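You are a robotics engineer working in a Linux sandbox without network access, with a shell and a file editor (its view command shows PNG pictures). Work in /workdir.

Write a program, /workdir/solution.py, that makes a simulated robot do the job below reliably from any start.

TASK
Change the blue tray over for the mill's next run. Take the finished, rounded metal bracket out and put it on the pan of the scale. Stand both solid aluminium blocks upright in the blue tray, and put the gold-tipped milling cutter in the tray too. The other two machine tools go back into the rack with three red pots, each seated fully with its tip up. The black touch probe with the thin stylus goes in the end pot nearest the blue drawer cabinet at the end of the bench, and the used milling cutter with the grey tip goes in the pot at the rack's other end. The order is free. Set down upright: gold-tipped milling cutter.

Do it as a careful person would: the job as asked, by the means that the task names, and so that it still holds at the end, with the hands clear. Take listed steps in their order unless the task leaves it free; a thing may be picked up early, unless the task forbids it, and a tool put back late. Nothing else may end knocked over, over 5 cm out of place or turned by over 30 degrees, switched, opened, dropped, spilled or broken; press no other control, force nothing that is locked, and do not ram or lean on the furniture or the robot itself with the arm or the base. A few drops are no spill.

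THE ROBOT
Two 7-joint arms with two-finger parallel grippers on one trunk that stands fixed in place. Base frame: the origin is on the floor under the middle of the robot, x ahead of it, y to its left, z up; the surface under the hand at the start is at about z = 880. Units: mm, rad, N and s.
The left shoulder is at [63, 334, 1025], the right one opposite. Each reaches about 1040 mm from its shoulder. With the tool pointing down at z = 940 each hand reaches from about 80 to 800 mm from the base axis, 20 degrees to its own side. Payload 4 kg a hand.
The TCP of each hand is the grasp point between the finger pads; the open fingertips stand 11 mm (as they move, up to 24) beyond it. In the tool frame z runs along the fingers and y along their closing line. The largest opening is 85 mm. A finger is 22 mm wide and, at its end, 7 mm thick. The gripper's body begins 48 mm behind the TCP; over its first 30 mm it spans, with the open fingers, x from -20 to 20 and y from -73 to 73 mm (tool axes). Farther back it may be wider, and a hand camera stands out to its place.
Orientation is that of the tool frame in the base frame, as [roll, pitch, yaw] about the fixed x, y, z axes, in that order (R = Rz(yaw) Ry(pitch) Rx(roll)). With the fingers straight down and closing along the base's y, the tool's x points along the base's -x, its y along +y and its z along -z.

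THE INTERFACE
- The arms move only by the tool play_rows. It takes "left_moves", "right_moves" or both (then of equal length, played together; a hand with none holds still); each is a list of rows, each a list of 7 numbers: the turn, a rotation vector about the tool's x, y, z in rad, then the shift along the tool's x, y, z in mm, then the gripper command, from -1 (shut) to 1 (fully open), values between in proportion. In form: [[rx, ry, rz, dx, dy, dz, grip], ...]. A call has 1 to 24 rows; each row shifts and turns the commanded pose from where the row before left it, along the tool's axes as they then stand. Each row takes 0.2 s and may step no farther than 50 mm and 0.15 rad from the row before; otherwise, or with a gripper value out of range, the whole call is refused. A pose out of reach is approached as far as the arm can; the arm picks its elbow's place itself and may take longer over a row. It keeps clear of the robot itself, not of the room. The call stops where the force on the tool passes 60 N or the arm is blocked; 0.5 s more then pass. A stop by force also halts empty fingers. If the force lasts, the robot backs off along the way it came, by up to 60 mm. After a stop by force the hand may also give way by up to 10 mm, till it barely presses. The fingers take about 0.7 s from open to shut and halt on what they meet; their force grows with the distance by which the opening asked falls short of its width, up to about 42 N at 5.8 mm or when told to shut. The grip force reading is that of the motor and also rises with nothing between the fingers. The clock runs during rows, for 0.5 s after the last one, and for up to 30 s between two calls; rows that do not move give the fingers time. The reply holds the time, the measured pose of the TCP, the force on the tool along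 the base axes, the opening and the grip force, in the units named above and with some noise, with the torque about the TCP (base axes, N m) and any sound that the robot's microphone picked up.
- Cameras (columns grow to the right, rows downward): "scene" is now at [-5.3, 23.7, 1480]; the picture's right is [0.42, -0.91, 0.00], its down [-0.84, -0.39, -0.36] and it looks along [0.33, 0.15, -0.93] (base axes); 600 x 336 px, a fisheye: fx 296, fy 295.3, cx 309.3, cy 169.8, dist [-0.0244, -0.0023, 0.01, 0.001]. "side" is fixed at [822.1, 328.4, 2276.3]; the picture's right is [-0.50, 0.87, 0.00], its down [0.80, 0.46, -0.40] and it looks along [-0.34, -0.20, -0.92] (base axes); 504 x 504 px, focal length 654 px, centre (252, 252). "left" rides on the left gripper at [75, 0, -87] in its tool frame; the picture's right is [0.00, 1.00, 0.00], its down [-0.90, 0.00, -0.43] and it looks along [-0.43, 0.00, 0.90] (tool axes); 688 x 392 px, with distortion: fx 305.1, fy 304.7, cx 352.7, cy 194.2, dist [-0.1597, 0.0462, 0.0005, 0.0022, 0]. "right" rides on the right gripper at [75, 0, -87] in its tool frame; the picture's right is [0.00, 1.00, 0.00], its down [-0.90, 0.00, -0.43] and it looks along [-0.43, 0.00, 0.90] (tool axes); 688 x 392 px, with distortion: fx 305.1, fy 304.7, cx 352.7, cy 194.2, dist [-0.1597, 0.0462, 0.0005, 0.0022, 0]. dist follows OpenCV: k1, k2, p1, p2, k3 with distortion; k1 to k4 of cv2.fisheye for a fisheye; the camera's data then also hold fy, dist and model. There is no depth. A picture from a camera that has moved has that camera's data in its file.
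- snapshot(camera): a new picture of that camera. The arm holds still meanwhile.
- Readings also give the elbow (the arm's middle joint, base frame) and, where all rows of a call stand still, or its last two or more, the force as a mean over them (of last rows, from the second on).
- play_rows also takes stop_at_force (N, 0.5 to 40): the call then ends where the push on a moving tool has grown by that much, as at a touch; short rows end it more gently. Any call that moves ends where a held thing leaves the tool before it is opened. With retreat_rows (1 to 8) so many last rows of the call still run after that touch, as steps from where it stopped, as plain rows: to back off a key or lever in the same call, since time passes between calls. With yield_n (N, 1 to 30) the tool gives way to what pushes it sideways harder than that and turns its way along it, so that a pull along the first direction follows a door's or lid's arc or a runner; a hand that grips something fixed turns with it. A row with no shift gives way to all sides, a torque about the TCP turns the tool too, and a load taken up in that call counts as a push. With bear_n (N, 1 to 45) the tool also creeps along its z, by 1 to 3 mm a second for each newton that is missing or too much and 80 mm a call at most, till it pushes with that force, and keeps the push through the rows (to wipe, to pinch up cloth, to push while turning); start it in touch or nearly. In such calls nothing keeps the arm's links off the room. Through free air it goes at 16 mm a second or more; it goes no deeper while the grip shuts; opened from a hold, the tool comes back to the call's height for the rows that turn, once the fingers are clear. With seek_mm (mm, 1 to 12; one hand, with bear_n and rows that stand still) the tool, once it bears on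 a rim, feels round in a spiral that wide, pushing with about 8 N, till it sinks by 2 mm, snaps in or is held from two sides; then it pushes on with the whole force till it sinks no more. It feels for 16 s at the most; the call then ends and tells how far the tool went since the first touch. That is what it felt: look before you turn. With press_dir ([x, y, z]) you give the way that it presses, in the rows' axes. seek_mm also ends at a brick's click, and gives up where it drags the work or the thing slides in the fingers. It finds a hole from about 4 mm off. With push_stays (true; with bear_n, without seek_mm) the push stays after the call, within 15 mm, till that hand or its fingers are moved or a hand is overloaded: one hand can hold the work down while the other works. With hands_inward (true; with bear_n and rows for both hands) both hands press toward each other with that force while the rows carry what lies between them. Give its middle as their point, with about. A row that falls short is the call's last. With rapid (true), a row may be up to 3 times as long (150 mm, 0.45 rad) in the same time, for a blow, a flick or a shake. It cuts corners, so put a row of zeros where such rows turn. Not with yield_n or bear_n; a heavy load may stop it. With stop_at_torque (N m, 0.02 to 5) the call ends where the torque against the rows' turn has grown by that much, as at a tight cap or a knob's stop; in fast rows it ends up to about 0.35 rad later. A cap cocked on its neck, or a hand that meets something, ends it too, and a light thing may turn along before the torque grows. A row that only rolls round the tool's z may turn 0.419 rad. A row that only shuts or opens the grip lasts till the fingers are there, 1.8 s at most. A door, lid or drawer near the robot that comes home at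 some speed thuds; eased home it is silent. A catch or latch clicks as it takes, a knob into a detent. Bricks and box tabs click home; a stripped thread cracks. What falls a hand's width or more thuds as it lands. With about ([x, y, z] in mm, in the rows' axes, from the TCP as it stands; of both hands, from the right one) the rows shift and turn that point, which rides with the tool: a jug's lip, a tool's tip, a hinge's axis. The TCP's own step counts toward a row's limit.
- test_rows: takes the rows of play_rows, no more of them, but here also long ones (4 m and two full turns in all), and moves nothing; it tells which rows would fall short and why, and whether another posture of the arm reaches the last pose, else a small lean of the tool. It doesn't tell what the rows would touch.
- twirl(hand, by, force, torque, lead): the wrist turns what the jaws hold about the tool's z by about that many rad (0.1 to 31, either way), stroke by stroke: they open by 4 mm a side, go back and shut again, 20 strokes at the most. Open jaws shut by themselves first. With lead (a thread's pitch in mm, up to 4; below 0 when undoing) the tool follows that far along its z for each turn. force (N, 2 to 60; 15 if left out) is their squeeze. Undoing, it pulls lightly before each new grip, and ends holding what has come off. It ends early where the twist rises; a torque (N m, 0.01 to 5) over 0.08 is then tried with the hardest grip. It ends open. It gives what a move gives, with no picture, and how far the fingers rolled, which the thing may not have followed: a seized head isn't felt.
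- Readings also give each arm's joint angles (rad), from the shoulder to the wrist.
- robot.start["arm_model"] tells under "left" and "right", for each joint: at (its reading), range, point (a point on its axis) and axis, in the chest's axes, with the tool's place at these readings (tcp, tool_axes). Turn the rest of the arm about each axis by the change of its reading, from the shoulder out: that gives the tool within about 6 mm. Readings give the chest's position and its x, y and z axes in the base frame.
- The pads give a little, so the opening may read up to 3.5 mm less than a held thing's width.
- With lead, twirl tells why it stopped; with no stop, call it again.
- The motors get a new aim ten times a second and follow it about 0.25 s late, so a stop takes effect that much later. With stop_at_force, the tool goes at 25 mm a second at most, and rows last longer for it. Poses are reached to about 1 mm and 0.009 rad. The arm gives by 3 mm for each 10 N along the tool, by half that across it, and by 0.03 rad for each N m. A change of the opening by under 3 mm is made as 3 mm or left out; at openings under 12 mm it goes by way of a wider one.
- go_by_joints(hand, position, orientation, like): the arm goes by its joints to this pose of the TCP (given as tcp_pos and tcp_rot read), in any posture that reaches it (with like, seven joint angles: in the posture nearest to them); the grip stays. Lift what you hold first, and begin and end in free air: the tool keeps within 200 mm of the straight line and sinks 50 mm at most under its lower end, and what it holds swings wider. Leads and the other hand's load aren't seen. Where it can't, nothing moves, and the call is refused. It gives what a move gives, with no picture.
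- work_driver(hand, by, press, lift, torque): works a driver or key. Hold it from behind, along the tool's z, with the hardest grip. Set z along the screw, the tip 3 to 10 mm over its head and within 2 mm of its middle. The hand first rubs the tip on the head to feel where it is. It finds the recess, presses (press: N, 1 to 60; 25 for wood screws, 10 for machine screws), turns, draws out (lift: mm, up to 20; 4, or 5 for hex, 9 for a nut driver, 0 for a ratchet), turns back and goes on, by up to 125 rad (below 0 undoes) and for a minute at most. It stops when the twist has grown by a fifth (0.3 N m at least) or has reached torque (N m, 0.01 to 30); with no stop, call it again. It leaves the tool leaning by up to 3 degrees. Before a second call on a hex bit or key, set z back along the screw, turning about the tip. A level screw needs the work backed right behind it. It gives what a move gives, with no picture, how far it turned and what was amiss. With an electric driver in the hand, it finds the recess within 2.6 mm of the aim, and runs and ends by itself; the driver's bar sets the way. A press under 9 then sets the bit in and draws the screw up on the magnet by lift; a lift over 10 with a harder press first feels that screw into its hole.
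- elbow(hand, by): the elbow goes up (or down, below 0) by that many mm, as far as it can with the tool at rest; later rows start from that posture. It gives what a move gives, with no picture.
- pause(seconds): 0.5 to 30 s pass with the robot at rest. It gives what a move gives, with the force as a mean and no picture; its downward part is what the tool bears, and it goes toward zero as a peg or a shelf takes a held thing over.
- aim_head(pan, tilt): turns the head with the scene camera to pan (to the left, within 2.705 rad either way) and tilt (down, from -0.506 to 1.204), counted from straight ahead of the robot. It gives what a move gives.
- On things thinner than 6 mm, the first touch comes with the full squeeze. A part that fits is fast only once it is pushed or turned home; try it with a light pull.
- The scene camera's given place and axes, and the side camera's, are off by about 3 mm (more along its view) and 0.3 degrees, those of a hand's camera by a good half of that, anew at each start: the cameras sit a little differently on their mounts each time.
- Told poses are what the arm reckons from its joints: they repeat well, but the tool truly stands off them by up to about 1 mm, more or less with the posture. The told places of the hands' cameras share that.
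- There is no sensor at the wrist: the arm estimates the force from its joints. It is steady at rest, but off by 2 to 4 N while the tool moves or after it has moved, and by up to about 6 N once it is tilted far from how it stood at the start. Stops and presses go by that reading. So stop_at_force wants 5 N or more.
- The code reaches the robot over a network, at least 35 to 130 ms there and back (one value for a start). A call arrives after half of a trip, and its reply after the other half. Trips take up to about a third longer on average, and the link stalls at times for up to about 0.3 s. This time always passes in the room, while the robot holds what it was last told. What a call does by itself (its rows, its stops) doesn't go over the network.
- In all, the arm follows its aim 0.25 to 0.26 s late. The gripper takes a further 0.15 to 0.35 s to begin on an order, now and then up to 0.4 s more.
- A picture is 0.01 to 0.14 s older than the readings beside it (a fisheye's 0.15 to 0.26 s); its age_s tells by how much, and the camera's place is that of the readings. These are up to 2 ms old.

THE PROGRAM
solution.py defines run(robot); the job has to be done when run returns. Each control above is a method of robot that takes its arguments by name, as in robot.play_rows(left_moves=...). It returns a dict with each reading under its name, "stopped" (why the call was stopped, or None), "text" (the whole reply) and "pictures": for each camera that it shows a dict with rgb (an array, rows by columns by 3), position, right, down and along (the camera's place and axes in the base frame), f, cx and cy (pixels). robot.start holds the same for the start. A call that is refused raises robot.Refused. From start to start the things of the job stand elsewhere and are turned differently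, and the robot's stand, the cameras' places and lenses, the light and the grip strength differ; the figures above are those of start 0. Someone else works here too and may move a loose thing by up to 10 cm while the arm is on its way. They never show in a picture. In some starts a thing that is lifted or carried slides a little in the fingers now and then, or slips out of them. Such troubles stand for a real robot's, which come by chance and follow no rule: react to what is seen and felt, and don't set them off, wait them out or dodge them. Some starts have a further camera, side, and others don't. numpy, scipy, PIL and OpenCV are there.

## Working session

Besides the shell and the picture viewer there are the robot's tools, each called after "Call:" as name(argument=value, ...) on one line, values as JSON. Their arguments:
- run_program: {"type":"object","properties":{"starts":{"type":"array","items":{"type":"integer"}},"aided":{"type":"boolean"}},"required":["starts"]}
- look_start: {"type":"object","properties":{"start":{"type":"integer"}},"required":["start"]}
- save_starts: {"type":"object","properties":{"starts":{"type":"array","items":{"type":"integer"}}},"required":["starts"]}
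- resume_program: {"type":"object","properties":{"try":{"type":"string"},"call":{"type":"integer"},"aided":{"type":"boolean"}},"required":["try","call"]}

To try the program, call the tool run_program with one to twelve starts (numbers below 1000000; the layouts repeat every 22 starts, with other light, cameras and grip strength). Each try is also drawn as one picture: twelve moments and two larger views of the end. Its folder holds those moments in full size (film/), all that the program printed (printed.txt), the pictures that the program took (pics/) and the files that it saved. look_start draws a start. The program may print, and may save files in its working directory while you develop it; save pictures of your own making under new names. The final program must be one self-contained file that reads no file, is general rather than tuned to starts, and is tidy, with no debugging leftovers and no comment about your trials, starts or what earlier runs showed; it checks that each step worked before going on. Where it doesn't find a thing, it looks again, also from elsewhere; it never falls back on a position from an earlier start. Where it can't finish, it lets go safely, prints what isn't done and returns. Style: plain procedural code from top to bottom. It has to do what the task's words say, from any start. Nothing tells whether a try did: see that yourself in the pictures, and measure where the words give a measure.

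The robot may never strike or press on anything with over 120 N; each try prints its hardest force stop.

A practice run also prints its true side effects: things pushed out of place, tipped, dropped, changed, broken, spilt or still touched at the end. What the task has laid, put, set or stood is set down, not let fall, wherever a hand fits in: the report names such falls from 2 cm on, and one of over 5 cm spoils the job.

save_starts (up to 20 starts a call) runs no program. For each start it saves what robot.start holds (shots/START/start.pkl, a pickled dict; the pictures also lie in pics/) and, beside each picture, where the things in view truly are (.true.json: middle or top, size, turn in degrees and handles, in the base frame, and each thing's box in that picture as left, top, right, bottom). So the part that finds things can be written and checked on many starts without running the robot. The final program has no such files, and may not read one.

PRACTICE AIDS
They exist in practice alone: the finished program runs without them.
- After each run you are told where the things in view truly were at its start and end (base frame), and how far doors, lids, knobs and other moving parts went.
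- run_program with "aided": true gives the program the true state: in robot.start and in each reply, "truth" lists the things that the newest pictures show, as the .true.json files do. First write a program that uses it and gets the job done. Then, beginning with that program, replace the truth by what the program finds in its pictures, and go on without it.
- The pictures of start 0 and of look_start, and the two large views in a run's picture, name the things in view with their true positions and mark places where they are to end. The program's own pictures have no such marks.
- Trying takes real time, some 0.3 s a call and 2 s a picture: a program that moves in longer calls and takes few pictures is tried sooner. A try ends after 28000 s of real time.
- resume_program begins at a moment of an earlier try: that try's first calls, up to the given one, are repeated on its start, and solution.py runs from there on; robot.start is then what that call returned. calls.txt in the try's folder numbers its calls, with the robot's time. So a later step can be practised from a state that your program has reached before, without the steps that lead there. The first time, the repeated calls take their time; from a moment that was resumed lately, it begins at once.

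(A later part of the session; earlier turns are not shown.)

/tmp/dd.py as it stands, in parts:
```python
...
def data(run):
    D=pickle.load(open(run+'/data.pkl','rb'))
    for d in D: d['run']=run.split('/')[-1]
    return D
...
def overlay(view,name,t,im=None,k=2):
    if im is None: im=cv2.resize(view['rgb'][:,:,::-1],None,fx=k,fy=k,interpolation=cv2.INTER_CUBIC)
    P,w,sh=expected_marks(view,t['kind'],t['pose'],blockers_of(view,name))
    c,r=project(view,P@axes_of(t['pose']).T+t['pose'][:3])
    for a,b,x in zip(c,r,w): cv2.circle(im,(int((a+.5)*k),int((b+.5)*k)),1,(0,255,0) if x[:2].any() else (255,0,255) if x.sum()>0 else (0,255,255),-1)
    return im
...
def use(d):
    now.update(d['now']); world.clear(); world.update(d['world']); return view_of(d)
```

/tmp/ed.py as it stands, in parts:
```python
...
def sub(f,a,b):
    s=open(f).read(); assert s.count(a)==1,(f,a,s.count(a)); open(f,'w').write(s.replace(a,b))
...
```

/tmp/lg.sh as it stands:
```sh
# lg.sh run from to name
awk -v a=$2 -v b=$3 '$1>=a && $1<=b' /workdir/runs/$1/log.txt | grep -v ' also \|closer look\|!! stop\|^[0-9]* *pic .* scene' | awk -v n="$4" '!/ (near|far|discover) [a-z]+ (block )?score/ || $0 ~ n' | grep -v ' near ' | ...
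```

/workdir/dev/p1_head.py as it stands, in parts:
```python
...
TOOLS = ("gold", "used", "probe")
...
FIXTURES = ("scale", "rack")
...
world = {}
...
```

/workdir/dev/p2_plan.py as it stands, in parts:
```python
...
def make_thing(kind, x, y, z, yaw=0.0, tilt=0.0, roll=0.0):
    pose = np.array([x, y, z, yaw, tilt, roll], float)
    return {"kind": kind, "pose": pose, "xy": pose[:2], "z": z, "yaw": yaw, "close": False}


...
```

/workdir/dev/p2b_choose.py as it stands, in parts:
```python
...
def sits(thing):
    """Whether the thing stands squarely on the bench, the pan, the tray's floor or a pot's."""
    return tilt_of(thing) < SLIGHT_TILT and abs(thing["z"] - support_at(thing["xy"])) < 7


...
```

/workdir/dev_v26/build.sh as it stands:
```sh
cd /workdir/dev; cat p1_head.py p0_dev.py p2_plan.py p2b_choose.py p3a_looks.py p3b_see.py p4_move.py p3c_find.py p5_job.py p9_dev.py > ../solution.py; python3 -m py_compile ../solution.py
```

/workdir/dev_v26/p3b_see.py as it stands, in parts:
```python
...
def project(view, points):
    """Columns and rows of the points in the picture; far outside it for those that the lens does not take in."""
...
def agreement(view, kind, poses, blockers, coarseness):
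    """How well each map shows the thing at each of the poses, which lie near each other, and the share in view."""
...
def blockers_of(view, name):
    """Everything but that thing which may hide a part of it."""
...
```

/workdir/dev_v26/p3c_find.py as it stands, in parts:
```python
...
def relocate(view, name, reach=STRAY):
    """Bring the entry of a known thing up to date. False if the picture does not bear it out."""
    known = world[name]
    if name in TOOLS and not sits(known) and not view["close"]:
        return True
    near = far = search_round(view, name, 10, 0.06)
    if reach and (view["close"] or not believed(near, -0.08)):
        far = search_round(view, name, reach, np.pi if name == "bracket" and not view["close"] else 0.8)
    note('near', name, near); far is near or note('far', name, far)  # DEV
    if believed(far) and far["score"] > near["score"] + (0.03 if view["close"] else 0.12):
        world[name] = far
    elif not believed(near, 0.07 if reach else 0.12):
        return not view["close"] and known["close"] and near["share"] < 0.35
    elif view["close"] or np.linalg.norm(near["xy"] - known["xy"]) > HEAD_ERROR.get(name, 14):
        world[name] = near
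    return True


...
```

```bash
cd /workdir; mkdir -p /tmp/v; cat > /tmp/r624.py <<'E'
exec(open('/tmp/dd.py').read())
D=data('/workdir/runs/027_start624'); ims=[]
for i in (21,28,34,33):
    d=D[i]; v=use(d); t=make_thing('rack',240,-200,880,1.571)
    by,sh=agreement(v,'rack',t['pose'][None],blockers_of(v,'rack'),0); print(i,d['cam'],d['tag'],by.round(2),by.sum(),sh)
    im=overlay(v,'rack',t,k=1 if d['cam']!='scene' else 3)
    if d['cam']=='scene':
        c,r=project(v,np.array([[240,-200,900.]])); x,y=int(c[0]*3),int(r[0]*3); im=im[max(y-250,0):y+142,max(x-344,0):x+344]
    ims.append(cv2.resize(im,(688,392)))
cv2.imwrite('/tmp/v/a.png',np.vstack([np.hstack(ims[:2]),np.hstack(ims[2:])]))
E
python3 /tmp/r624.py; grep -n 'rack' dev/p3a_looks.py; sed -n 1,108p dev/p3a_looks.py | cut -c1-125
```

```text
21 right look_closely rack [[0.12 0.06 0.   0.   0.22 0.   0.   0.  ]] 0.39626515 0.7717391304347823
28 right look_closely rack [[0.08 0.14 0.   0.   0.2  0.   0.   0.  ]] 0.4239245 0.607681755829904
34 right look_closely rack [[0.08 0.15 0.   0.   0.05 0.   0.   0.  ]] 0.27583304 0.48401826484018257
33 scene survey [[ 0.09  0.01  0.    0.   -0.08  0.    0.    0.  ]] 0.02371078 0.4680851063829786
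65:    "bracket": [frame(63.5, 33.5, 22, 2.6, 8),
77:    "rack": [frame(189.5, 49.5, 10, 2.4, 8),


# ---------------------------------------------------------------- what the things look like

EDGE, GREY, BLUE, RED, GOLD, DARK, STEEL_BLUE = 0, 2, 3, 4, 5, 6, 7


def marks(points, cue, weight, tangents=UP, normals=0.0):
    """Marks on a thing, a row each: point, edge direction, normal if it shows only as an outline, cue, weight."""
    rows = np.zeros((len(points), 11))
    rows[:, :3], rows[:, 3:6], rows[:, 6:9], rows[:, 9], rows[:, 10] = points, tangents, normals, cue, weight
    rows[:, 10] /= len(points)
    return rows


def lines(corners, weight, count=6):
    """Edges that join the corners."""
    corners, shares = np.array(corners, float), (np.arange(count)[:, None] + 0.5) / count
    sides = np.diff(corners, axis=0)
    points = corners[:-1, None] + shares * sides[:, None]
    return marks(points.reshape(-1, 3), EDGE, weight, np.repeat(sides, count, 0))


def frame(hx, hy, z, weight, count=6, x=0.0):
    return lines([(x + u * hx, v * hy, z) for u, v in ((1, 1), (-1, 1), (-1, -1), (1, -1), (1, 1))], weight, count)


def sheet(xs, ys, zs, cue, weight):
    return marks(grid(xs, ys, zs), cue, weight)


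def spokes(count):
    return turn_z(np.arange(count) * 2 * np.pi / count)[..., 0]


def ring(radius, z, cue, weight, count=24, x=0.0):
    return marks(radius * spokes(count) + [x, 0, z], cue, weight, np.cross(UP, spokes(count)))


def flank(radius, low, top, weight):
    """The outline of an upright cylinder."""
    normals, heights = np.tile(spokes(24), (4, 1)), np.repeat(np.linspace(low, top, 4), 24)
    return marks(radius * normals + np.outer(heights, UP), EDGE, 12 * weight, UP, normals)


def arc(middle, out, weight):
    """An edge that bends round the middle, through the points that lie so far out from it."""
    return marks(middle + out, EDGE, weight, np.cross(np.cross(out[0], out[1]), out))


HOLDER_LOOKS = [ring(20, 95, EDGE, 1.5, 32), ring(31.5, 53, EDGE, 2, 32), ring(31.5, 32, EDGE, 0.3),
                flank(21, 66, 90, 0.3), ring(26.5, 57, GREY, 0.9, 12)]
CUTTER_LOOKS = HOLDER_LOOKS + [ring(6.5, 142, EDGE, 0.6, 16), flank(7, 102, 136, 1.3), ring(14, 95, GREY, 0.7, 12),
                               ring(14, 95, DARK, -0.4, 12)]
LOOKS = {kind: np.vstack(parts) for kind, parts in {
    "gold": CUTTER_LOOKS + [sheet([0], [0], (106, 118, 130, 141), GOLD, 1.2), sheet([0], [0], (106, 141), DARK, -0.5)],
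    "used": CUTTER_LOOKS + [sheet([0], [0], (104, 112, 126, 141), GOLD, -1), sheet([0], [0], (106, 120), DARK, 0.5)],
    "probe": HOLDER_LOOKS + [ring(16, 120, EDGE, 1.5), flank(16, 99, 116, 1.5), ring(16, 96, EDGE, 0.5),
                             ring(16, 107, DARK, 1.2, 8), ring(10, 120, DARK, 0.3, 8), ring(26, 118, DARK, -0.3, 12),
                             ring(3, 153, EDGE, 0.4, 8)],
    "block": [frame(64.5, 34.5, 100, 4.8, 8), frame(65, 35, 0, 1.3),
              *(lines([(x, y, 0), (x, y, 100)], 0.3, 4) for x in (-65, 65) for y in (-35, 35)),
              sheet((-55, -20, 20, 55), (-26, 0, 26), [100], GREY, 1.6),
              sheet((-40, 0, 40), (-46, 46), [100], GREY, -0.5), sheet((-76, 76), (-20, 20), [100], GREY, -0.6)],
    "bracket": [frame(63.5, 33.5, 22, 2.6, 8),
                *(arc((x, 0, 22), 30 * spokes(24)[2:11, [2, 0, 1]], 0.6) for x in (-60, 60)),
                *(arc((41, y, 78), 7 * spokes(10)[:, [0, 2, 1]], 0.7) for y in (-8, 8)),
                *(lines([(-40.5, y, 52), (27, y, 89)], 0.7, 8) for y in (-8, 8)),
                *(lines([(27, y, 89), (34, y, 96), (48, y, 96), (59, y, 84)], 0.2, 2) for y in (-8, 8)),
                lines([(-40.5, -8, 52), (-40.5, 8, 52)], 0.2, 3), lines([(27, -8, 89), (27, 8, 89)], 0.5, 3),
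                sheet((-50, -20, 10, 40), (-13, 13), [49], GREY, 2),
                marks([(-25, 0, 60), (-5, 0, 71), (15, 0, 82), (41, 0, 97)], GREY, 0.7)],
    "tray": [frame(154.5, 104.5, 60, 2.4, 10), frame(147, 96.5, 60, 1.8, 10), frame(144, 93, 6, 1.2),
             sheet((-150.5, 150.5), (-80, -27, 27, 80), [60], BLUE, 1),
             sheet((-130, -65, 0, 65, 130), (-100.5, 100.5), [60], BLUE, 1.5),
             sheet((-175, 175), (-80, 0, 80), [0], BLUE, -0.6), sheet((-110, 0, 110), (-125, 125), [0], BLUE, -1.5)],
    "rack": [frame(189.5, 49.5, 10, 2.4, 8),
             *(ring(radius, z, cue, weight, x=x) for x in (-POT_PITCH, 0, POT_PITCH) for radius, z, cue, weight
               in ((36.5, 45, EDGE, 0.5), (24.5, 45, EDGE, 0.8), (30.5, 45, RED, 0.9), (36.5, 28, RED, 0.3)))],
    "scale": [frame(113, 154, 104.5, 6, 10), frame(18, 88, 419, 1, x=-140),
              lines([(-160, 88, 412), (-160, 88, 318), (-160, -88, 318), (-160, -88, 412)], 0.8),
              sheet((-95, 0, 95), (-135, -45, 45, 135), [105], GREY, 1.5),
              sheet([-160], (-65, 0, 65), (335, 395), GREY, 0.6), sheet((-80, 0, 80), [-200], [0], GREY, -0.3)],
}.items()}

# A held tool is seen along its axis from close by: its body and its tip show as plain circles.
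CUTTER_BODY = np.vstack([ring(20, 95, EDGE, 3, 48), ring(31.5, 53, EDGE, 1, 48), ring(17, 95, DARK, -0.5),
                         ring(23, 95, DARK, 0.2)])
CUTTER_TIP = np.vstack([ring(6, 142, EDGE, 1, 48), ring(6.8, 142, EDGE, 0.5, 48)])
PROBE_BODY = np.vstack([ring(16, 120, EDGE, 3, 48), ring(20, 95, EDGE, 2, 48), ring(31.5, 53, EDGE, 1, 48),
                        ring(14.5, 120, DARK, 0.5)])
PROBE_TIP = np.vstack([ring(3, 153, EDGE, 1, 32), ring(2, 153, RED, 1, 12)])
BODY_LOOKS = {"gold": CUTTER_BODY, "used": CUTTER_BODY, "probe": PROBE_BODY}
TIP_LOOKS = {"gold": CUTTER_TIP, "used": CUTTER_TIP, "probe": PROBE_TIP}
SWUNG_LOOKS = {kind: np.vstack([BODY_LOOKS[kind], TIP_LOOKS[kind]]) for kind in TOOLS}

# A fallen tool is seen from its side.
HOLDER_SIDE = [ring(22.5, 0, EDGE, 1), flank(22.5, 3, 20, 0.4), ring(31.5, 31.5, EDGE, 0.4), flank(31.5, 34, 52, 0.5),
               ring(31.5, 36, DARK, -0.5, 12), ring(31.5, 40.5, EDGE, 1.2), ring(31.5, 43, DARK, 1),
               ring(31.5, 45.3, EDGE, 0.8), ring(31.5, 50, DARK, -0.3, 12), ring(31.5, 54.5, EDGE, 1),
               flank(20, 81, 93, 0.6), ring(20, 95.4, EDGE, 1.5)]
CUTTER_SIDE = HOLDER_SIDE + [flank(6.5, 101, 138, 1.2), ring(6.5, 142, EDGE, 0.3, 12)]
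FALLEN_LOOKS = {kind: np.vstack(parts) for kind, parts in {
    "gold": CUTTER_SIDE + [sheet([0], [0], (106, 116, 126, 136), GOLD, 1.1)],
    "used": CUTTER_SIDE + [sheet([0], [0], (106, 116, 126, 136), GREY, 0.7), sheet([0], [0], (106, 126), DARK, 0.2)],
    "probe": HOLDER_SIDE + [flank(16, 99, 117, 1.8), ring(16, 120, EDGE, 1.5), ring(16, 108, DARK, 1.2, 12),
                            sheet([0], [0], [153], RED, 0.7)],
}.items()}
```

View /tmp/v/a.png

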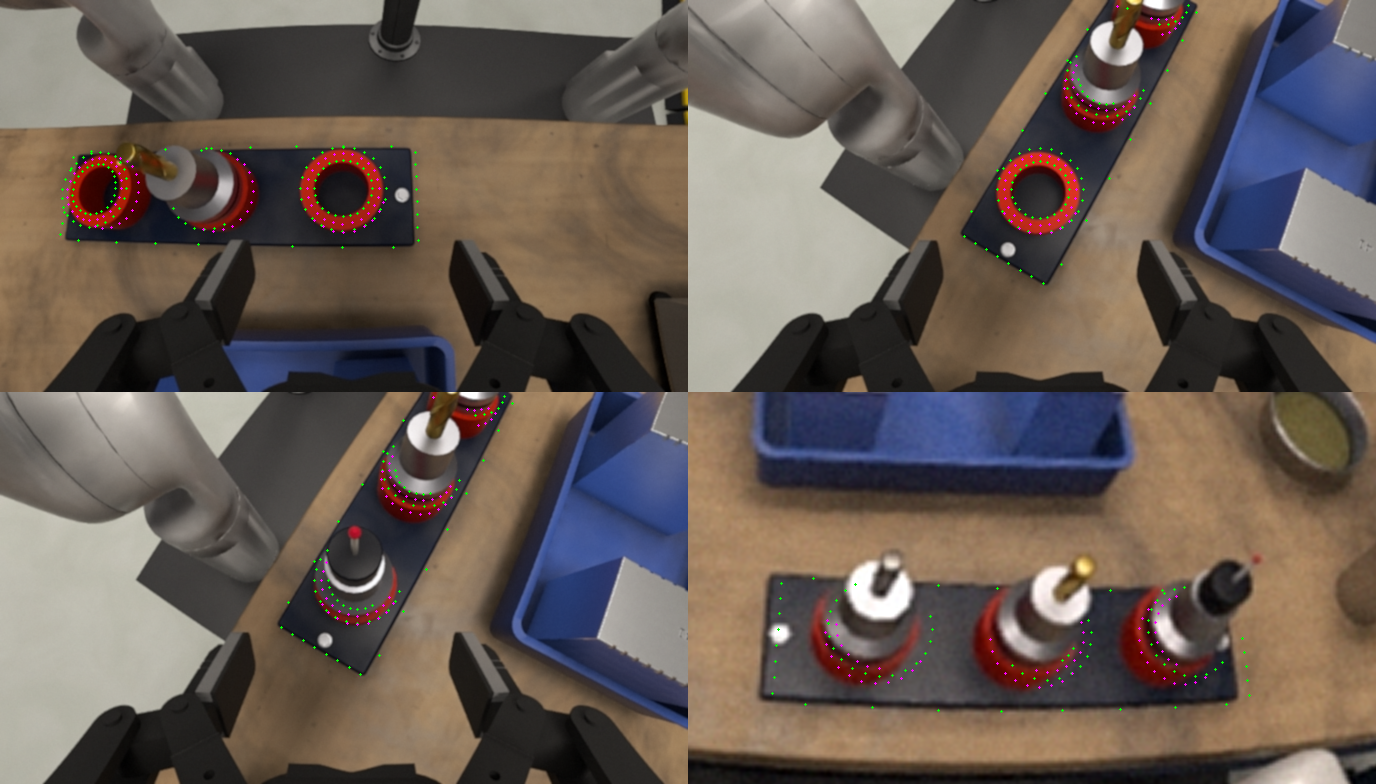

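```bash
cd /workdir/dev; python3 - <<'E'
exec(open('/tmp/ed.py').read())
sub('p3c_find.py','''    known = world[name]
    if name in TOOLS and not sits(known) and not view["close"]:
        return True
''','''    known = world[name]
    settled = name in FIXTURES and known["close"]
    if not view["close"] and (settled or name in TOOLS and not sits(known)):
        return True
''')
sub('p3c_find.py','''        return not view["close"] and known["close"] and near["share"] < 0.35
''','''        return settled or not view["close"] and known["close"] and near["share"] < 0.35
''')
sub('p3c_find.py','HEAD_ERROR.get(name, 14)','HEAD_ERROR.get(name, 18)')
E
cat p8b_drop.py; cat > p8c_sag.py <<'E'


_lift, _done = lift, set()
def lift(robot, hand, name, route):
    global SAG
    SAG = 2.5 if name in _done or name not in TOOLS else -1
    _done.add(name)
    return _lift(robot, hand, name, route)
E
cat p1_head.py p0_dev.py p2_plan.py p2b_choose.py p3a_looks.py p3b_see.py p4_move.py p3c_find.py p5_job.py p8c_sag.py p9_dev.py > ../solution.py; python3 -m py_compile ../solution.py
```

```text
true_set_down, dropped = set_down, []
def set_down(robot, hand, name, end):
    if name in dropped or end[2] == BENCH: return true_set_down(robot, hand, name, end)
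    dropped.append(name)
    if end[2] == POT_FLOOR:
        if pose_of(hand)[1][2, 0] > -0.1:
            across = pose_of(hand)[1][:, 1]
            end = np.r_[end[:3], np.arctan2(across[0], -across[1]), 0, 0]
            world[name] = make_thing(name, *world[name]["pose"][:3], end[3])
            look_at_load(robot, hand, name)
        move_load(robot, hand, name, at_height(end, POT_RIM + 20), step=5)
    set_opening(robot, hand, min(WIDTH[kind_of(name)] + 14, 84))
    log('   !! dropped', name)
    return False
```

Call:
run_program(starts=[624,633,634,635])

```text
start 624: the program ran to its end; ended at 735 s after 328 calls; force stops 0; side effects: none; picture: runs/028_start624/film.png
truly, at the start (base frame, mm): milled bracket middle [470.0, -141.0, 932.0], turned 90.0 degrees; parts scale pan top [480.0, 389.0, 985.0], turned 90.0 degrees; aluminium block middle [245.0, 97.0, 930.0], turned -131.0 degrees; parts tray top [470.0, -141.0, 884.0], turned 92.0 degrees; aluminium block middle [365.0, 145.0, 930.0], turned 90.0 degrees; used milling cutter middle [718.0, -130.0, 951.0], turned -179.0 degrees; right tool rack pot top [240.0, -80.0, 892.0], turned 90.0 degrees; touch probe middle [534.0, 86.0, 958.0], turned 178.0 degrees; left tool rack pot top [240.0, -320.0, 892.0], turned 90.0 degrees; gold-tipped milling cutter middle [240.0, -200.0, 964.0], turned 90.0 degrees; parts scale middle [500.0, 389.0, 1090.0], turned 90.0 degrees; parts tray middle [470.0, -141.0, 910.0], turned 92.0 degrees; oil brush middle [280.0, -550.0, 979.0], turned 90.0 degrees
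truly, at the end (base frame, mm): milled bracket middle [479.0, 394.0, 1033.0], turned 90.0 degrees; parts scale pan top [480.0, 389.0, 985.0], turned 90.0 degrees; aluminium block middle [479.0, -244.0, 934.0], turned -178.0 degrees; parts tray top [470.0, -141.0, 884.0], turned 92.0 degrees; aluminium block middle [464.0, -46.0, 934.0], turned 2.0 degrees; used milling cutter middle [240.0, -81.0, 964.0], turned 151.0 degrees; right tool rack pot top [240.0, -80.0, 892.0], turned 90.0 degrees; touch probe middle [240.0, -318.0, 971.0], turned 178.0 degrees; left tool rack pot top [240.0, -320.0, 892.0], turned 90.0 degrees; gold-tipped milling cutter middle [430.0, -145.0, 955.0], turned -27.0 degrees; oil brush middle [280.0, -550.0, 979.0], turned 90.0 degrees; brush pot middle [280.0, -550.0, 935.0], turned 90.0 degrees; measuring jug middle [300.0, -750.0, 952.0], turned 110.0 degrees; lid middle [310.0, -960.0, 1063.0], turned 90.0 degrees
truly, parts that move: height gauge slider slides from 0 (shut) to 160 (open) mm: 2.3 at the start, 2.3 to 2.3 on the way, 2.3 at the end; parts scale tare button slides from 0 (shut) to 2 (open) mm: -0 at the start, -0 to -0 on the way, -0 at the end
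240    !! tray moved
406    !! sagged
530    !! sagged
654    !! sagged
The tray is changed over.
sim 735 s, real 825 s, 62 pictures brl ser fil fil usr usr prr prr gor gor

start 633: the program ran to its end; ended at 707 s after 292 calls; force stops 0; side effects: none; picture: runs/028_start633/film.png
truly, at the start (base frame, mm): milled bracket middle [567.0, -200.0, 932.0], turned 90.0 degrees; parts scale pan top [577.0, 330.0, 985.0], turned 90.0 degrees; aluminium block middle [290.0, 139.0, 930.0], turned 43.0 degrees; parts tray top [567.0, -200.0, 884.0], turned 92.0 degrees; aluminium block middle [454.0, 65.0, 930.0], turned -179.0 degrees; used milling cutter middle [753.0, -130.0, 951.0], turned -178.0 degrees; right tool rack pot top [290.0, -80.0, 892.0], turned 90.0 degrees; touch probe middle [641.0, 62.0, 958.0], turned 169.0 degrees; left tool rack pot top [290.0, -320.0, 892.0], turned 90.0 degrees; gold-tipped milling cutter middle [290.0, -200.0, 964.0], turned 90.0 degrees; parts tray middle [567.0, -200.0, 910.0], turned 92.0 degrees; oil brush middle [330.0, -550.0, 979.0], turned 90.0 degrees; parts scale middle [597.0, 330.0, 1090.0], turned 90.0 degrees; brush pot middle [330.0, -550.0, 935.0], turned 90.0 degrees; oil dish middle [500.0, -530.0, 898.0], turned 90.0 degrees
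truly, at the end (base frame, mm): milled bracket middle [583.0, 335.0, 1033.0], turned -90.0 degrees; parts scale pan top [577.0, 330.0, 985.0], turned 90.0 degrees; aluminium block middle [565.0, -102.0, 934.0], turned 2.0 degrees; parts tray top [567.0, -200.0, 884.0], turned 92.0 degrees; aluminium block middle [569.0, -299.0, 934.0], turned -178.0 degrees; used milling cutter middle [291.0, -80.0, 964.0], turned 93.0 degrees; right tool rack pot top [290.0, -80.0, 892.0], turned 90.0 degrees; touch probe middle [291.0, -318.0, 971.0], turned 79.0 degrees; left tool rack pot top [290.0, -320.0, 892.0], turned 90.0 degrees; gold-tipped milling cutter middle [568.0, -200.0, 955.0], turned 92.0 degrees; oil brush middle [330.0, -550.0, 979.0], turned 90.0 degrees; brush pot middle [330.0, -550.0, 935.0], turned 90.0 degrees; measuring jug middle [350.0, -750.0, 952.0], turned 110.0 degrees
truly, parts that move: height gauge slider slides from 0 (shut) to 160 (open) mm: 2.3 at the start, 2.3 to 2.3 on the way, 2.3 at the end; parts scale tare button slides from 0 (shut) to 2 (open) mm: -0 at the start, -0 to -0 on the way, -0 at the end
321    !! sagged
465    !! sagged
616    !! sagged
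The tray is changed over.
sim 707 s, real 781 s, 57 pictures brl fir ser usr usr prl prl gor gor

start 634: the program ran to its end; ended at 664 s after 282 calls; force stops 0; side effects: none; picture: runs/028_start634/film.png
truly, at the start (base frame, mm): milled bracket middle [522.0, -100.0, 932.0], turned 90.0 degrees; parts scale pan top [532.0, 430.0, 985.0], turned 90.0 degrees; aluminium block middle [249.0, 231.0, 930.0], turned -73.0 degrees; parts tray top [522.0, -100.0, 884.0], turned 92.0 degrees; aluminium block middle [407.0, 169.0, 930.0], turned -172.0 degrees; used milling cutter middle [701.0, 28.0, 951.0], turned -180.0 degrees; right tool rack pot top [240.0, 20.0, 892.0], turned 90.0 degrees; touch probe middle [630.0, 146.0, 958.0], turned -62.0 degrees; left tool rack pot top [240.0, -220.0, 892.0], turned 90.0 degrees; gold-tipped milling cutter middle [240.0, -100.0, 964.0], turned 90.0 degrees; parts tray middle [522.0, -100.0, 910.0], turned 92.0 degrees; oil brush middle [280.0, -450.0, 979.0], turned 90.0 degrees; parts scale middle [552.0, 430.0, 1090.0], turned 90.0 degrees; brush pot middle [280.0, -450.0, 935.0], turned 90.0 degrees; oil dish middle [450.0, -430.0, 898.0], turned 90.0 degrees
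truly, at the end (base frame, mm): milled bracket middle [534.0, 435.0, 1033.0], turned 119.0 degrees; parts scale pan top [532.0, 430.0, 985.0], turned 90.0 degrees; aluminium block middle [525.0, -199.0, 934.0], turned -178.0 degrees; parts tray top [522.0, -100.0, 884.0], turned 92.0 degrees; aluminium block middle [514.0, -1.0, 934.0], turned -179.0 degrees; used milling cutter middle [239.0, 20.0, 964.0], turned -60.0 degrees; right tool rack pot top [240.0, 20.0, 892.0], turned 90.0 degrees; touch probe middle [241.0, -218.0, 971.0], turned 57.0 degrees; left tool rack pot top [240.0, -220.0, 892.0], turned 90.0 degrees; gold-tipped milling cutter middle [523.0, -101.0, 955.0], turned 92.0 degrees; measuring jug middle [300.0, -650.0, 952.0], turned 110.0 degrees; oil brush middle [280.0, -450.0, 979.0], turned 90.0 degrees; lid middle [310.0, -860.0, 1063.0], turned 90.0 degrees; brush pot middle [280.0, -450.0, 935.0], turned 90.0 degrees; coolant concentrate bottle middle [310.0, -860.0, 974.0], turned 90.0 degrees
truly, parts that move: height gauge slider slides from 0 (shut) to 160 (open) mm: 2.3 at the start, 2.3 to 2.3 on the way, 2.3 at the end; parts scale tare button slides from 0 (shut) to 2 (open) mm: -0 at the start, -0 to -0 on the way, -0 at the end
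317    !! sagged
449    !! sagged
582    !! sagged
The tray is changed over.
sim 664 s, real 742 s, 56 pictures brl fil ser usl usr prr prr gor gor

start 635: the program ran to its end; ended at 2347 s after 829 calls; force stops 0; side effects: none; picture: runs/028_start635/film.png
truly, at the start (base frame, mm): milled bracket middle [470.0, -49.0, 932.0], turned 90.0 degrees; parts scale pan top [480.0, 481.0, 985.0], turned 90.0 degrees; aluminium block middle [222.0, 322.0, 930.0], turned 85.0 degrees; parts tray top [470.0, -49.0, 884.0], turned 92.0 degrees; aluminium block middle [373.0, 195.0, 930.0], turned 35.0 degrees; used milling cutter middle [737.0, -49.0, 951.0], turned -13.0 degrees; right tool rack pot top [240.0, -30.0, 892.0], turned 90.0 degrees; touch probe middle [650.0, 139.0, 958.0], turned 35.0 degrees; left tool rack pot top [240.0, -270.0, 892.0], turned 90.0 degrees; gold-tipped milling cutter middle [240.0, -150.0, 964.0], turned 90.0 degrees; oil brush middle [280.0, -500.0, 979.0], turned 90.0 degrees; brush pot middle [280.0, -500.0, 935.0], turned 90.0 degrees; oil dish middle [450.0, -480.0, 898.0], turned 90.0 degrees; parts tray middle [470.0, -49.0, 910.0], turned 92.0 degrees; measuring jug middle [300.0, -700.0, 952.0], turned 110.0 degrees; parts scale middle [500.0, 481.0, 1090.0], turned 90.0 degrees
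truly, at the end (base frame, mm): milled bracket middle [476.0, 473.0, 1033.0], turned 91.0 degrees; parts scale pan top [480.0, 481.0, 985.0], turned 90.0 degrees; aluminium block middle [465.0, 48.0, 934.0], turned 2.0 degrees; aluminium block middle [476.0, -146.0, 934.0], turned 2.0 degrees; used milling cutter middle [241.0, -30.0, 964.0], turned -70.0 degrees; right tool rack pot top [240.0, -30.0, 892.0], turned 90.0 degrees; touch probe middle [240.0, -271.0, 971.0], turned -86.0 degrees; left tool rack pot top [240.0, -270.0, 892.0], turned 90.0 degrees; gold-tipped milling cutter middle [429.0, -49.0, 955.0], turned 122.0 degrees; oil brush middle [280.0, -500.0, 979.0], turned 90.0 degrees; measuring jug middle [300.0, -700.0, 952.0], turned 110.0 degrees; brush pot middle [280.0, -500.0, 935.0], turned 90.0 degrees; lid middle [310.0, -910.0, 1063.0], turned 90.0 degrees
truly, parts that move: height gauge slider slides from 0 (shut) to 160 (open) mm: 2.3 at the start, 2.3 to 2.3 on the way, 2.3 at the end; parts scale tare button slides from 0 (shut) to 2 (open) mm: -0 at the start, -0 to -0 on the way, -0 at the end
share 1.00 [ 748.1  -119.95  901.98    1.63    1.27   -0.  ]
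874      !! fallen used score 0.36 share 1.00 [770.28  -3.31 911.23   0.    -0.23   0.32]
908      !! fallen used score 0.18 share 1.00 [891.71 -79.37 920.13   2.94   1.74  -0.  ]
908      !! fallen used score 0.33 share 1.00 [ 831.25 -159.84  924.92    0.     -0.13   -0.05]
1059    !! stop shut stopped in row 2 (right hand): the held thing left the tool; the commanded pose is now the measured one
1219    !! sagged
1382    !! sagged
1857      !! fallen used score 0.40 share 1.00 [765.88 -62.03 925.03   2.3    1.84  -0.  ]
1857      !! fallen used score 0.43 share 1.00 [765.36 -58.25 889.21   0.    -0.48   0.  ]
1890      !! fallen used score 0.41 share 1.00 [765.74 -62.19 924.12   2.31   1.83  -0.  ]
1890      !! fallen used score 0.47 share 1.00 [746.02 -39.59 879.22   0.    -0.21   0.19]
1920      !! fallen used score 0.24 share 1.00 [893.58 -71.31 923.47   2.91   1.82  -0.  ]
1920      !! fallen used score 0.34 share 1.00 [800.7  -65.04 883.43   0.    -0.01   0.33]
1950      !! fallen used score 0.29 share 1.00 [901.84  85.18 877.62   2.56   0.58  -0.  ]
1950      !! fallen used score 0.42 share 1.00 [891.87 100.67 891.98   1.99   0.55   0.  ]
1981      !! fallen used score 0.20 share 1.00 [682.41  47.42 870.34  -0.94   0.5   -0.  ]
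1981      !! fallen used score 0.40 share 1.00 [731.36  -4.67 894.2    0.    -0.07  -0.19]
2012      !! fallen used score 0.20 share 1.00 [693.6   38.97 891.47  -1.55   0.52  -0.  ]
2012      !! fallen used score 0.39 share 1.00 [711.08 -10.17 874.49   0.    -0.19   0.07]
2049      !! fallen used score 0.27 share 1.00 [780.51 -71.92 878.69   0.    -0.47  -0.08]
2049      !! fallen used score 0.43 share 1.00 [751.3  -55.95 905.8    0.    -0.23   0.14]
2079      !! fallen used score 0.24 share 1.00 [784.32 -73.28 891.71   3.13   0.53   0.  ]
2079      !! fallen used score 0.40 share 1.00 [751.22 -52.54 904.73   0.    -0.25   0.24]
2130      !! swing used score 0.32 share 0.60 [728.13  21.76 924.07   2.69   0.03  -0.3 ]
2193      !! fallen used score 0.53 share 1.00 [726.07  13.55 924.65   2.84   1.84   0.  ]
2193      !! fallen used score 0.44 share 1.00 [710.84   8.2  890.13   0.    -0.17   0.01]
2250      !! swing used score 0.25 share 0.75 [612.59  50.39 926.1    2.83  -0.43  -0.01]
The tray is changed over.
sim 2347 s, real 2639 s, 140 pictures brl fir sel usr usr usl usl usr usr usl usr usr usr prl prr gol gor usl usr usl usr usl usr usr usl usr usr usr usl usl
```

```bash
cd /workdir; sh /tmp/lg.sh 028_start635 280 480 'used' | grep -v 'pic ' | cut -c1-135 | head -60; sh /tmp/lg.sh 028_start624 225 300 'tray|first' | grep -v 'pic ' | cut -c1-135 | head -40
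```

```text
297 far used score 0.64 share 1.00 [735.81 -49.73 880. 0. 0. -0. ]
305 down [736.1 -49.9 965.8] F [0.9, -2.4, -2.0] w 85.2 0.1 
308 shut [736.1 -50.1 965.3] F [1.2, -2.2, -0.4] w 43.2 42.0 
310 move [736. -49.7 1050.7] F [0.1, -1.1, -8.2] w 43.2 42.1 
310 !! sagged
310 load used score 0.67 share 0.90 [735.61 -49.33 966.22 1.04 0. 0. ]
310 tip used score 0.45 share 1.00 [736.23 -48.33 966.22 1.04 -0.01 -0. ]
314 move [736.1 -49.3 984.4] F [1.0, 0.4, -7.5] w 43.2 42.2 
315 move [736.8 -50.2 984.6] F [-0.9, -1.2, -9.6] w 43.2 41.9 
318 move [737.2 -49.4 965.2] F [-1.2, -2.0, -5.9] w 43.2 42.1 STOP12 the force on the tool 
320 open [737.2 -49.4 965.2] F [-0.1, -0.6, -0.8] w 63.5 0.0 
324 far used score 0.67 share 1.00 [736.31 -49.32 880. 1.05 0. -0. ]
334 == used right lean 0.62 [488.6 -39.7 966. 240.9 -30.1 893. 1. ] merit 20
354 far used score 0.69 share 1.00 [736.14 -48.97 880. 1.05 0. -0. ]
362 down [736.3 -49.4 965.5] F [1.2, -1.0, -2.4] w 85.2 0.1 
364 shut [736.1 -49.5 965.5] F [1.8, 0.4, -0.6] w 43.2 42.9 
367 move [735.6 -49.9 1050.7] F [2.1, 0.0, -11.3] w 43.2 43.0 
368 move [735.7 -49.6 1051.5] F [1.5, 1.3, -8.8] w 43.2 42.6 
370 move [646.6 -46.4 1052.5] F [0.5, -0.1, -1.6] w 18.5 1.4 STOP5 the held thing left th
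370 !! lost used [647.18 -45.55 967. 1.04 -0.01 -0.01]
373 open [646.7 -46.1 1051.6] F [1.9, 0.3, -1.6] w 64.0 0.0 
376 far used score 0.28 share 1.00 [693.71 -58.85 939.36 0.9 0.5 0. ]
390 far used score 0.22 share 1.00 [788.42 85.49 880. 1.04 0. 0. ]
400 far used score 0.35 share 1.00 [776.75 -22.17 876.09 1.04 -0.12 -0.06]
424 !! fallen used score 0.49 share 1.00 [757.72 -25.92 923.92 0.48 1.83 0. ]
424 !! fallen used score 0.41 share 1.00 [773.21 -14.77 893.28 0. -0.17 -0.26]
449 == used left neck [1, 3, 0] [0. 0. 110. 0.] merit 25
464 far used score 0.50 share 1.00 [758.03 -25.18 924.1 0.49 1.83 -0. ]
474 down [802.3 20.6 937.8] F [-2.7, 1.2, 0.3] w 53.2 0.1 STOP15 the force on the tool 
228 down [365. 143.5 958.6] F [-1.9, 0.7, 0.2] w 85.1 0.2 
231 shut [364.5 143.6 958.4] F [0.2, 0.5, -1.5] w 69.9 28.4 
234 move [365.3 142.5 1050.8] F [-2.3, 0.9, -25.3] w 69.9 28.2 
235 move [364.9 144.4 1049.9] F [-1.0, 1.7, -24.0] w 69.9 28.4 
240 move [468.1 -46.6 1051.1] F [-1.8, 0.8, -25.8] w 69.9 28.3 
240 far tray score 0.48 share 0.36 [468.77 -124.5 880. 1.64 0. 0. ]
240 !! tray moved
242 move [468. -46.7 1050.9] F [-1.9, 0.7, -25.7] w 69.9 28.9 
242 move [452.8 -18.2 1051.1] F [-0.8, 0.4, -23.3] w 69.9 28.4 
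242 far tray score 0.48 share 0.36 [464.13 -113.78 880. 1.69 0. 0. ]
246 move [453.2 -18. 1018.4] F [-1.6, 1.0, -18.6] w 69.9 28.6 STOP10 the force on the tool 
247 move [453.2 -18.4 1018.3] F [-1.5, 0.8, -19.1] w 69.9 28.4 STOP3 the force on the tool 
248 move [453.3 -18.3 1018.3] F [-3.0, 0.6, -17.8] w 69.9 29.0 STOP4 the force on the tool 
251 move [453.9 -17.6 1048.3] F [-1.5, 0.8, -24.9] w 69.9 28.7 
253 move [452.8 -17.9 1018.3] F [-2.2, 0.8, -17.9] w 69.9 28.6 STOP10 the force on the tool 
254 move [452.8 -17.7 1018.4] F [-1.3, 0.1, -18.9] w 69.9 28.6 STOP4 the force on the tool 
256 move [452.8 -17.7 1018.4] F [-1.8, 0.0, -20.0] w 69.9 28.4 STOP3 the force on the tool 
258 move [453.2 -17. 1048.6] F [-1.5, 0.9, -25.0] w 69.9 28.7 
260 move [453.3 -19.3 1018.5] F [-1.3, 0.5, -18.3] w 69.9 28.6 STOP10 the force on the tool 
261 move [453.3 -19. 1018.5] F [-2.8, -0.4, -18.5] w 69.9 28.6 STOP4 the force on the tool 
262 move [453.2 -18.4 1018.6] F [-1.6, 1.0, -18.8] w 69.9 28.8 STOP3 the force on the tool 
264 move [452.7 -18.1 1048.9] F [-2.0, 0.2, -25.2] w 69.9 28.2 
266 move [453.2 -18.7 1050.6] F [-1.9, -0.2, -25.0] w 69.9 28.6 
274 move [391.5 131.5 1047.9] F [-2.8, 0.9, -24.7] w 69.9 28.9 
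277 move [391.3 131.3 977.4] F [-1.2, 0.5, -24.6] w 69.9 28.5 
278 move [391.3 130.7 978.4] F [-1.9, 1.4, -24.1] w 69.9 28.2 
281 move [391.3 130.6 958.7] F [-2.2, -0.4, -16.5] w 69.9 28.7 STOP11 the force on the tool 
284 open [390.7 130.9 957.3] F [-1.3, 0.5, -0.8] w 85.1 0.0 
286 far first block score 0.68 share 1.00 [391.85 129.86 880. -0.01 0. 0. ]
```

```bash
cd /workdir; sh /tmp/lg.sh 028_start635 449 2400 'used' | grep -v 'pic \|fallen used score 0.[0-3]' | awk '$1<1130 || $1>1440' | cut -c1-125 | grep -v ' move .* w 4[0-4].[0-9] [0-9.]* *$' | head -130
```

```text
449 == used left neck [1, 3, 0] [0. 0. 110. 0.] merit 25
464 far used score 0.50 share 1.00 [758.03 -25.18 924.1 0.49 1.83 -0. ]
474 down [802.3 20.6 937.8] F [-2.7, 1.2, 0.3] w 53.2 0.1 STOP15 the force on the tool 
490 == used left neck [1, 3, 0] [0. 0. 110. 0.] merit 17
507 far used score 0.52 share 1.00 [757.32 -23.99 924. 0.48 1.83 0. ]
518 down [824.7 16.7 916.8] F [-2.5, -0.1, 1.6] w 53.2 0.0 STOP22 the force on the tool 
520 shut [824.6 18.5 915.8] F [-4.4, 2.2, 3.2] w 42.5 41.7 
524 hoist [825.6 17. 1026.2] F [-1.0, 0.7, -8.6] w 41.2 37.0 
524 !! swing used score 0.19 share 0.91 [795.73 -49.79 971.93 0.87 1.05 -0.14]
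530 load used score 0.31 share 0.86 [807.12 5.56 954.18 -0.07 0. 0. ]
530 tip used score 0.08 share 1.00 [819.29 1.65 954.3 -0.07 -0.12 -0.03]
536 move [813.2 8.3 979.3] F [-0.8, 1.5, -3.3] w 40.8 34.8 STOP10 the force on the tool 
538 move [812.4 8.5 979. ] F [-0.2, 1.6, -0.6] w 40.8 34.9 STOP4 the force on the tool 
540 open [812.2 8.5 980.2] F [-3.0, 0.8, 2.4] w 64.0 0.0 
545 far used score 0.39 share 1.00 [718.74 0.22 880. -0.07 0. -0. ]
562 far used score 0.24 share 0.99 [789.05 135.28 880. -0.07 0. 0. ]
572 far used score 0.44 share 1.00 [769.23 2.48 875.52 -0.07 -0.02 -0.13]
595 !! fallen used score 0.43 share 1.00 [788.05 0.48 872.28 0. -0.27 -0.14]
629 !! fallen used score 0.42 share 1.00 [761.67 9.76 891.95 0. 0.05 0.34]
677 !! fallen used score 0.45 share 1.00 [769.71 2.81 873.31 0. -0.01 -0.12]
710 !! fallen used score 0.44 share 1.00 [797.14 -8.26 886.14 0. -0.32 -0.12]
775 !! fallen used score 0.40 share 1.00 [837.74 155.65 881.02 0. 0.16 -0.18]
840 !! fallen used score 0.40 share 1.00 [784.85 -0.62 881.59 0. -0.3 -0.16]
931 == used right neck [3, 3, 0] [0. 0. 110. 0.] merit 52
944 far used score 0.38 share 1.00 [754.89 8.76 892.33 3.12 0.57 -0. ]
958 == used right shank [6, 3, 0] [0. 0. 110. 0.] merit 51
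971 far used score 0.32 share 1.00 [787.7 -5.71 916.2 -3.13 0.65 0. ]
984 == used left shank [6, 2, 0] [0. 0. 110. 0.] merit 52
998 far used score 0.38 share 1.00 [770.87 8.58 874.49 3.08 0.7 0. ]
1010 down [714. 13.6 947.1] F [-2.1, -0.8, -0.5] w 53.2 0.0 
1012 shut [714. 13.5 947.9] F [-1.4, 0.5, 1.7] w 0.0 34.8 
1014 open [713.5 13.4 947.1] F [-1.3, -0.9, 0.6] w 53.2 0.0 
1018 far used score 0.34 share 1.00 [774.22 8.53 878.89 3.06 0.77 -0. ]
1031 == used right neck [3, 3, 0] [0. 0. 110. 0.] merit 53
1045 far used score 0.39 share 1.00 [772.38 11.76 873.84 -3.08 0.7 0. ]
1057 down [720.6 8.5 938.8] F [-1.5, -1.2, 1.6] w 53.2 1.3 
1059 shut [719.8 9.1 946.5] F [-0.4, -1.9, 0.1] w 0.0 35.0 STOP2 the held thing left th
1061 open [720. 9.5 946.4] F [1.4, -0.2, -0.5] w 53.5 0.0 
1065 far used score 0.37 share 1.00 [770.41 14.36 867.85 -2.95 0.65 0. ]
1080 == used right shank [5, 5, 0] [0. 0. 110. 0.] merit 49
1092 far used score 0.32 share 1.00 [752.24 26.92 864.02 -2.42 0.58 -0. ]
1103 down [730.2 -4.5 940.1] F [1.7, -1.2, 13.4] w 54.8 6.3 
1106 shut [728.8 -6.3 944.1] F [-6.0, -6.6, 19.3] w 0.0 33.0 
1108 open [728.7 -6.8 944. ] F [-0.6, -2.3, 2.4] w 53.5 0.1 
1112 far used score 0.31 share 1.00 [774.96 -3.49 848.65 -3.03 0.77 -0. ]
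1127 == used right shank [6, 0, 1] [0. 0. 110. 0.] merit 44
1458 down [238.8 -148.2 977.5] F [-1.1, 1.7, -2.3] w 84.8 0.0 
1460 shut [239.6 -148.3 977.6] F [1.0, 2.5, -1.9] w 43.2 42.4 
1466 load gold score 0.71 share 0.88 [427.77 -49.52 967.96 -1.01 0. 0. ]
1466 tip gold score 0.43 share 1.00 [428.47 -51.54 967.96 -1.01 -0.02 0. ]
1474 move [429. -48.3 968.6] F [-0.1, 3.0, -8.8] w 43.2 41.9 STOP11 the force on the tool 
1475 open [429.1 -48.4 968.6] F [0.7, 2.4, -2.8] w 63.5 0.0 
1497 == used left shank [6, 4, 0] [0. 0. 110. 0.] merit 21
1508 far used score 0.32 share 1.00 [777.06 -33.3 840.78 2.8 0.71 0. ]
1522 == used right neck [2, 3, 0] [0. 0. 110. 0.] merit 30
1535 far used score 0.34 share 1.00 [762.78 -8.04 844.76 -3.07 0.59 -0. ]
1549 == used left shank [6, 2, 0] [0. 0. 110. 0.] merit 32
1562 far used score 0.35 share 1.00 [773.4 -23.84 857.21 2.95 0.77 -0. ]
1576 == used right shank [5, 1, 0] [0. 0. 110. 0.] merit 44
1591 far used score 0.38 share 1.00 [759.37 -13.39 857.59 3.13 0.64 0. ]
1607 == used left shank [6, 2, 0] [0. 0. 110. 0.] merit 52
1620 far used score 0.39 share 1.00 [752.58 -18.43 865.1 3.07 0.57 -0. ]
1632 down [704.9 -13.8 946. ] F [-3.0, 1.1, 6.7] w 53.5 1.0 
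1634 shut [704. -15.3 944.8] F [-4.2, -2.1, 5.9] w 0.0 33.9 
1636 open [703.9 -15.1 944.8] F [-1.8, -0.6, 0.5] w 53.5 0.2 
1640 far used score 0.35 share 1.00 [760.65 -19.45 868.09 3.01 0.55 -0. ]
1654 == used right neck [3, 3, 0] [0. 0. 110. 0.] merit 51
1667 far used score 0.36 share 1.00 [759.33 -13.22 863.27 3.07 0.61 0. ]
1679 down [713.3 -12. 934.5] F [-0.5, 1.4, 2.8] w 53.5 1.6 
1681 shut [712.1 -9.6 950. ] F [-7.0, 0.1, 18.3] w 0.0 33.2 
1684 open [712.5 -8.8 951.4] F [-0.6, -1.3, -1.5] w 53.2 0.1 
1688 far used score 0.37 share 1.00 [788.1 -44.85 865.67 -3.14 0.54 0. ]
1703 == used right shank [5, 5, 0] [0. 0. 110. 0.] merit 49
1714 far used score 0.38 share 1.00 [787.62 -31.36 864.11 -2.73 0.57 -0. ]
1728 == used left shank [5, 6, 0] [0. 0. 110. 0.] merit 49
1740 far used score 0.32 share 1.00 [756.77 -28.85 848.23 2.81 0.57 -0. ]
1752 == used right shank [6, 3, 0] [0. 0. 110. 0.] merit 47
1764 far used score 0.36 share 1.00 [755.16 -26.07 865.28 2.88 0.64 0. ]
1774 down [702.8 -15. 941. ] F [1.5, 0.1, 0.7] w 53.2 0.0 
1776 shut [703.6 -15.2 948.6] F [-1.1, -2.3, 7.4] w 0.0 33.2 
1779 open [703.4 -15.4 948.7] F [1.7, 1.0, -1.4] w 53.2 0.0 
1783 far used score 0.37 share 1.00 [747.18 -30.42 870.38 2.97 0.61 0. ]
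1798 == used right shank [6, 1, 0] [0. 0. 110. 0.] merit 51
1811 far used score 0.35 share 1.00 [759.55 -30. 852.64 2.9 0.69 -0. ]
1834 far used score 0.30 share 1.00 [779.39 -52.57 860.46 3.03 0.49 -0.07]
1857 !! fallen used score 0.40 share 1.00 [765.88 -62.03 925.03 2.3 1.84 -0. ]
1857 !! fallen used score 0.43 share 1.00 [765.36 -58.25 889.21 0. -0.48 0. ]
1890 !! fallen used score 0.41 share 1.00 [765.74 -62.19 924.12 2.31 1.83 -0. ]
1890 !! fallen used score 0.47 share 1.00 [746.02 -39.59 879.22 0. -0.21 0.19]
1950 !! fallen used score 0.42 share 1.00 [891.87 100.67 891.98 1.99 0.55 0. ]
1981 !! fallen used score 0.40 share 1.00 [731.36 -4.67 894.2 0. -0.07 -0.19]
2049 !! fallen used score 0.43 share 1.00 [751.3 -55.95 905.8 0. -0.23 0.14]
2079 !! fallen used score 0.40 share 1.00 [751.22 -52.54 904.73 0. -0.25 0.24]
2099 == used right neck [2, 1, 0] [0. 0. 110. 0.] merit 32
2112 far used score 0.48 share 1.00 [767.79 -61.01 922.88 2.32 1.8 -0. ]
2123 down [710.8 -1.3 909.2] F [-2.8, -2.5, 7.1] w 53.5 1.4 
2126 shut [711.1 -1.5 910. ] F [-1.7, -2.5, 8.3] w 41.5 42.7 
2130 hoist [710.6 -0.1 1011.9] F [0.2, -1.6, -8.9] w 41.2 41.0 
2130 !! swing used score 0.32 share 0.60 [728.13 21.76 924.07 2.69 0.03 -0.3 ]
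2136 move [710.4 1.1 969.2] F [-0.2, -0.7, -5.7] w 41.2 40.8 STOP7 the force on the tool 
2139 open [710.4 1. 968. ] F [0.7, -1.1, -1.3] w 64.5 0.0 
2142 far used score 0.38 share 1.00 [698.4 13.66 890.42 2.69 0.2 -0.17]
2158 far used score 0.27 share 1.00 [788.67 145.02 880. 2.69 0. 0. ]
2168 far used score 0.44 share 1.00 [695.94 25.19 867.53 2.69 0. -0. ]
2193 !! fallen used score 0.53 share 1.00 [726.07 13.55 924.65 2.84 1.84 0. ]
2193 !! fallen used score 0.44 share 1.00 [710.84 8.2 890.13 0. -0.17 0.01]
2218 == used left neck [3, 0, 0] [0. 0. 110. 0.] merit 32
2232 far used score 0.44 share 1.00 [724.69 15.11 926.83 2.83 1.86 0. ]
2244 down [647. 40. 905.] F [-1.9, -0.9, 0.7] w 53.2 0.1 
2246 shut [646.9 39.9 905.3] F [-2.1, -0.8, 0.6] w 41.5 42.5 
2250 hoist [646.4 39.5 1014.9] F [-1.7, -0.8, -8.7] w 41.5 42.7 
2250 !! swing used score 0.25 share 0.75 [612.59 50.39 926.1 2.83 -0.43 -0.01]
2258 load used score 0.42 share 0.67 [278.29 129.99 965.05 -2.62 0. 0. ]
2258 tip used score 0.29 share 0.56 [286.76 132.18 965. -2.62 0.1 0.02]
2265 move [264.1 120.9 965.3] F [0.2, -0.5, -7.2] w 41.5 42.7 STOP9 the force on the tool 
2266 move [263.6 121.2 965.3] F [0.3, -1.2, -8.1] w 41.5 42.9 STOP3 the force on the tool 
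2268 open [263.8 121.3 965.3] F [1.0, -1.4, -1.1] w 64.5 0.0 
2272 far used score 0.69 share 1.00 [282.18 130.77 880. -2.61 0. -0. ]
2283 == used left lean 0.62 [261.1 50.8 952. 239.9 -29.2 893. -2.6] merit 22
2303 far used score 0.66 share 1.00 [282.3 131.61 880. -2.61 0. -0. ]
2311 down [281.9 131.2 964.4] F [-0.8, -0.9, -0.4] w 85.2 0.1 
2313 shut [282.3 131.2 965. ] F [-0.1, -1.8, -1.1] w 43.2 42.3 
2319 load used score 0.63 share 0.88 [238.55 -29.41 952.74 -2.62 0. 0. ]
2319 tip used score 0.39 share 1.00 [238.84 -32.79 952.76 -2.62 -0.01 0.03]
2327 move [240.5 -30.1 978.3] F [0.2, -1.0, -6.8] w 43.2 42.6 STOP8 the force on the tool 
2329 open [240.3 -30.2 978.4] F [-0.3, -1.9, -0.7] w 63.5 0.0 
2333 far used score 0.67 share 1.00 [240.08 -29.77 893. -2.63 0. -0. ]
```

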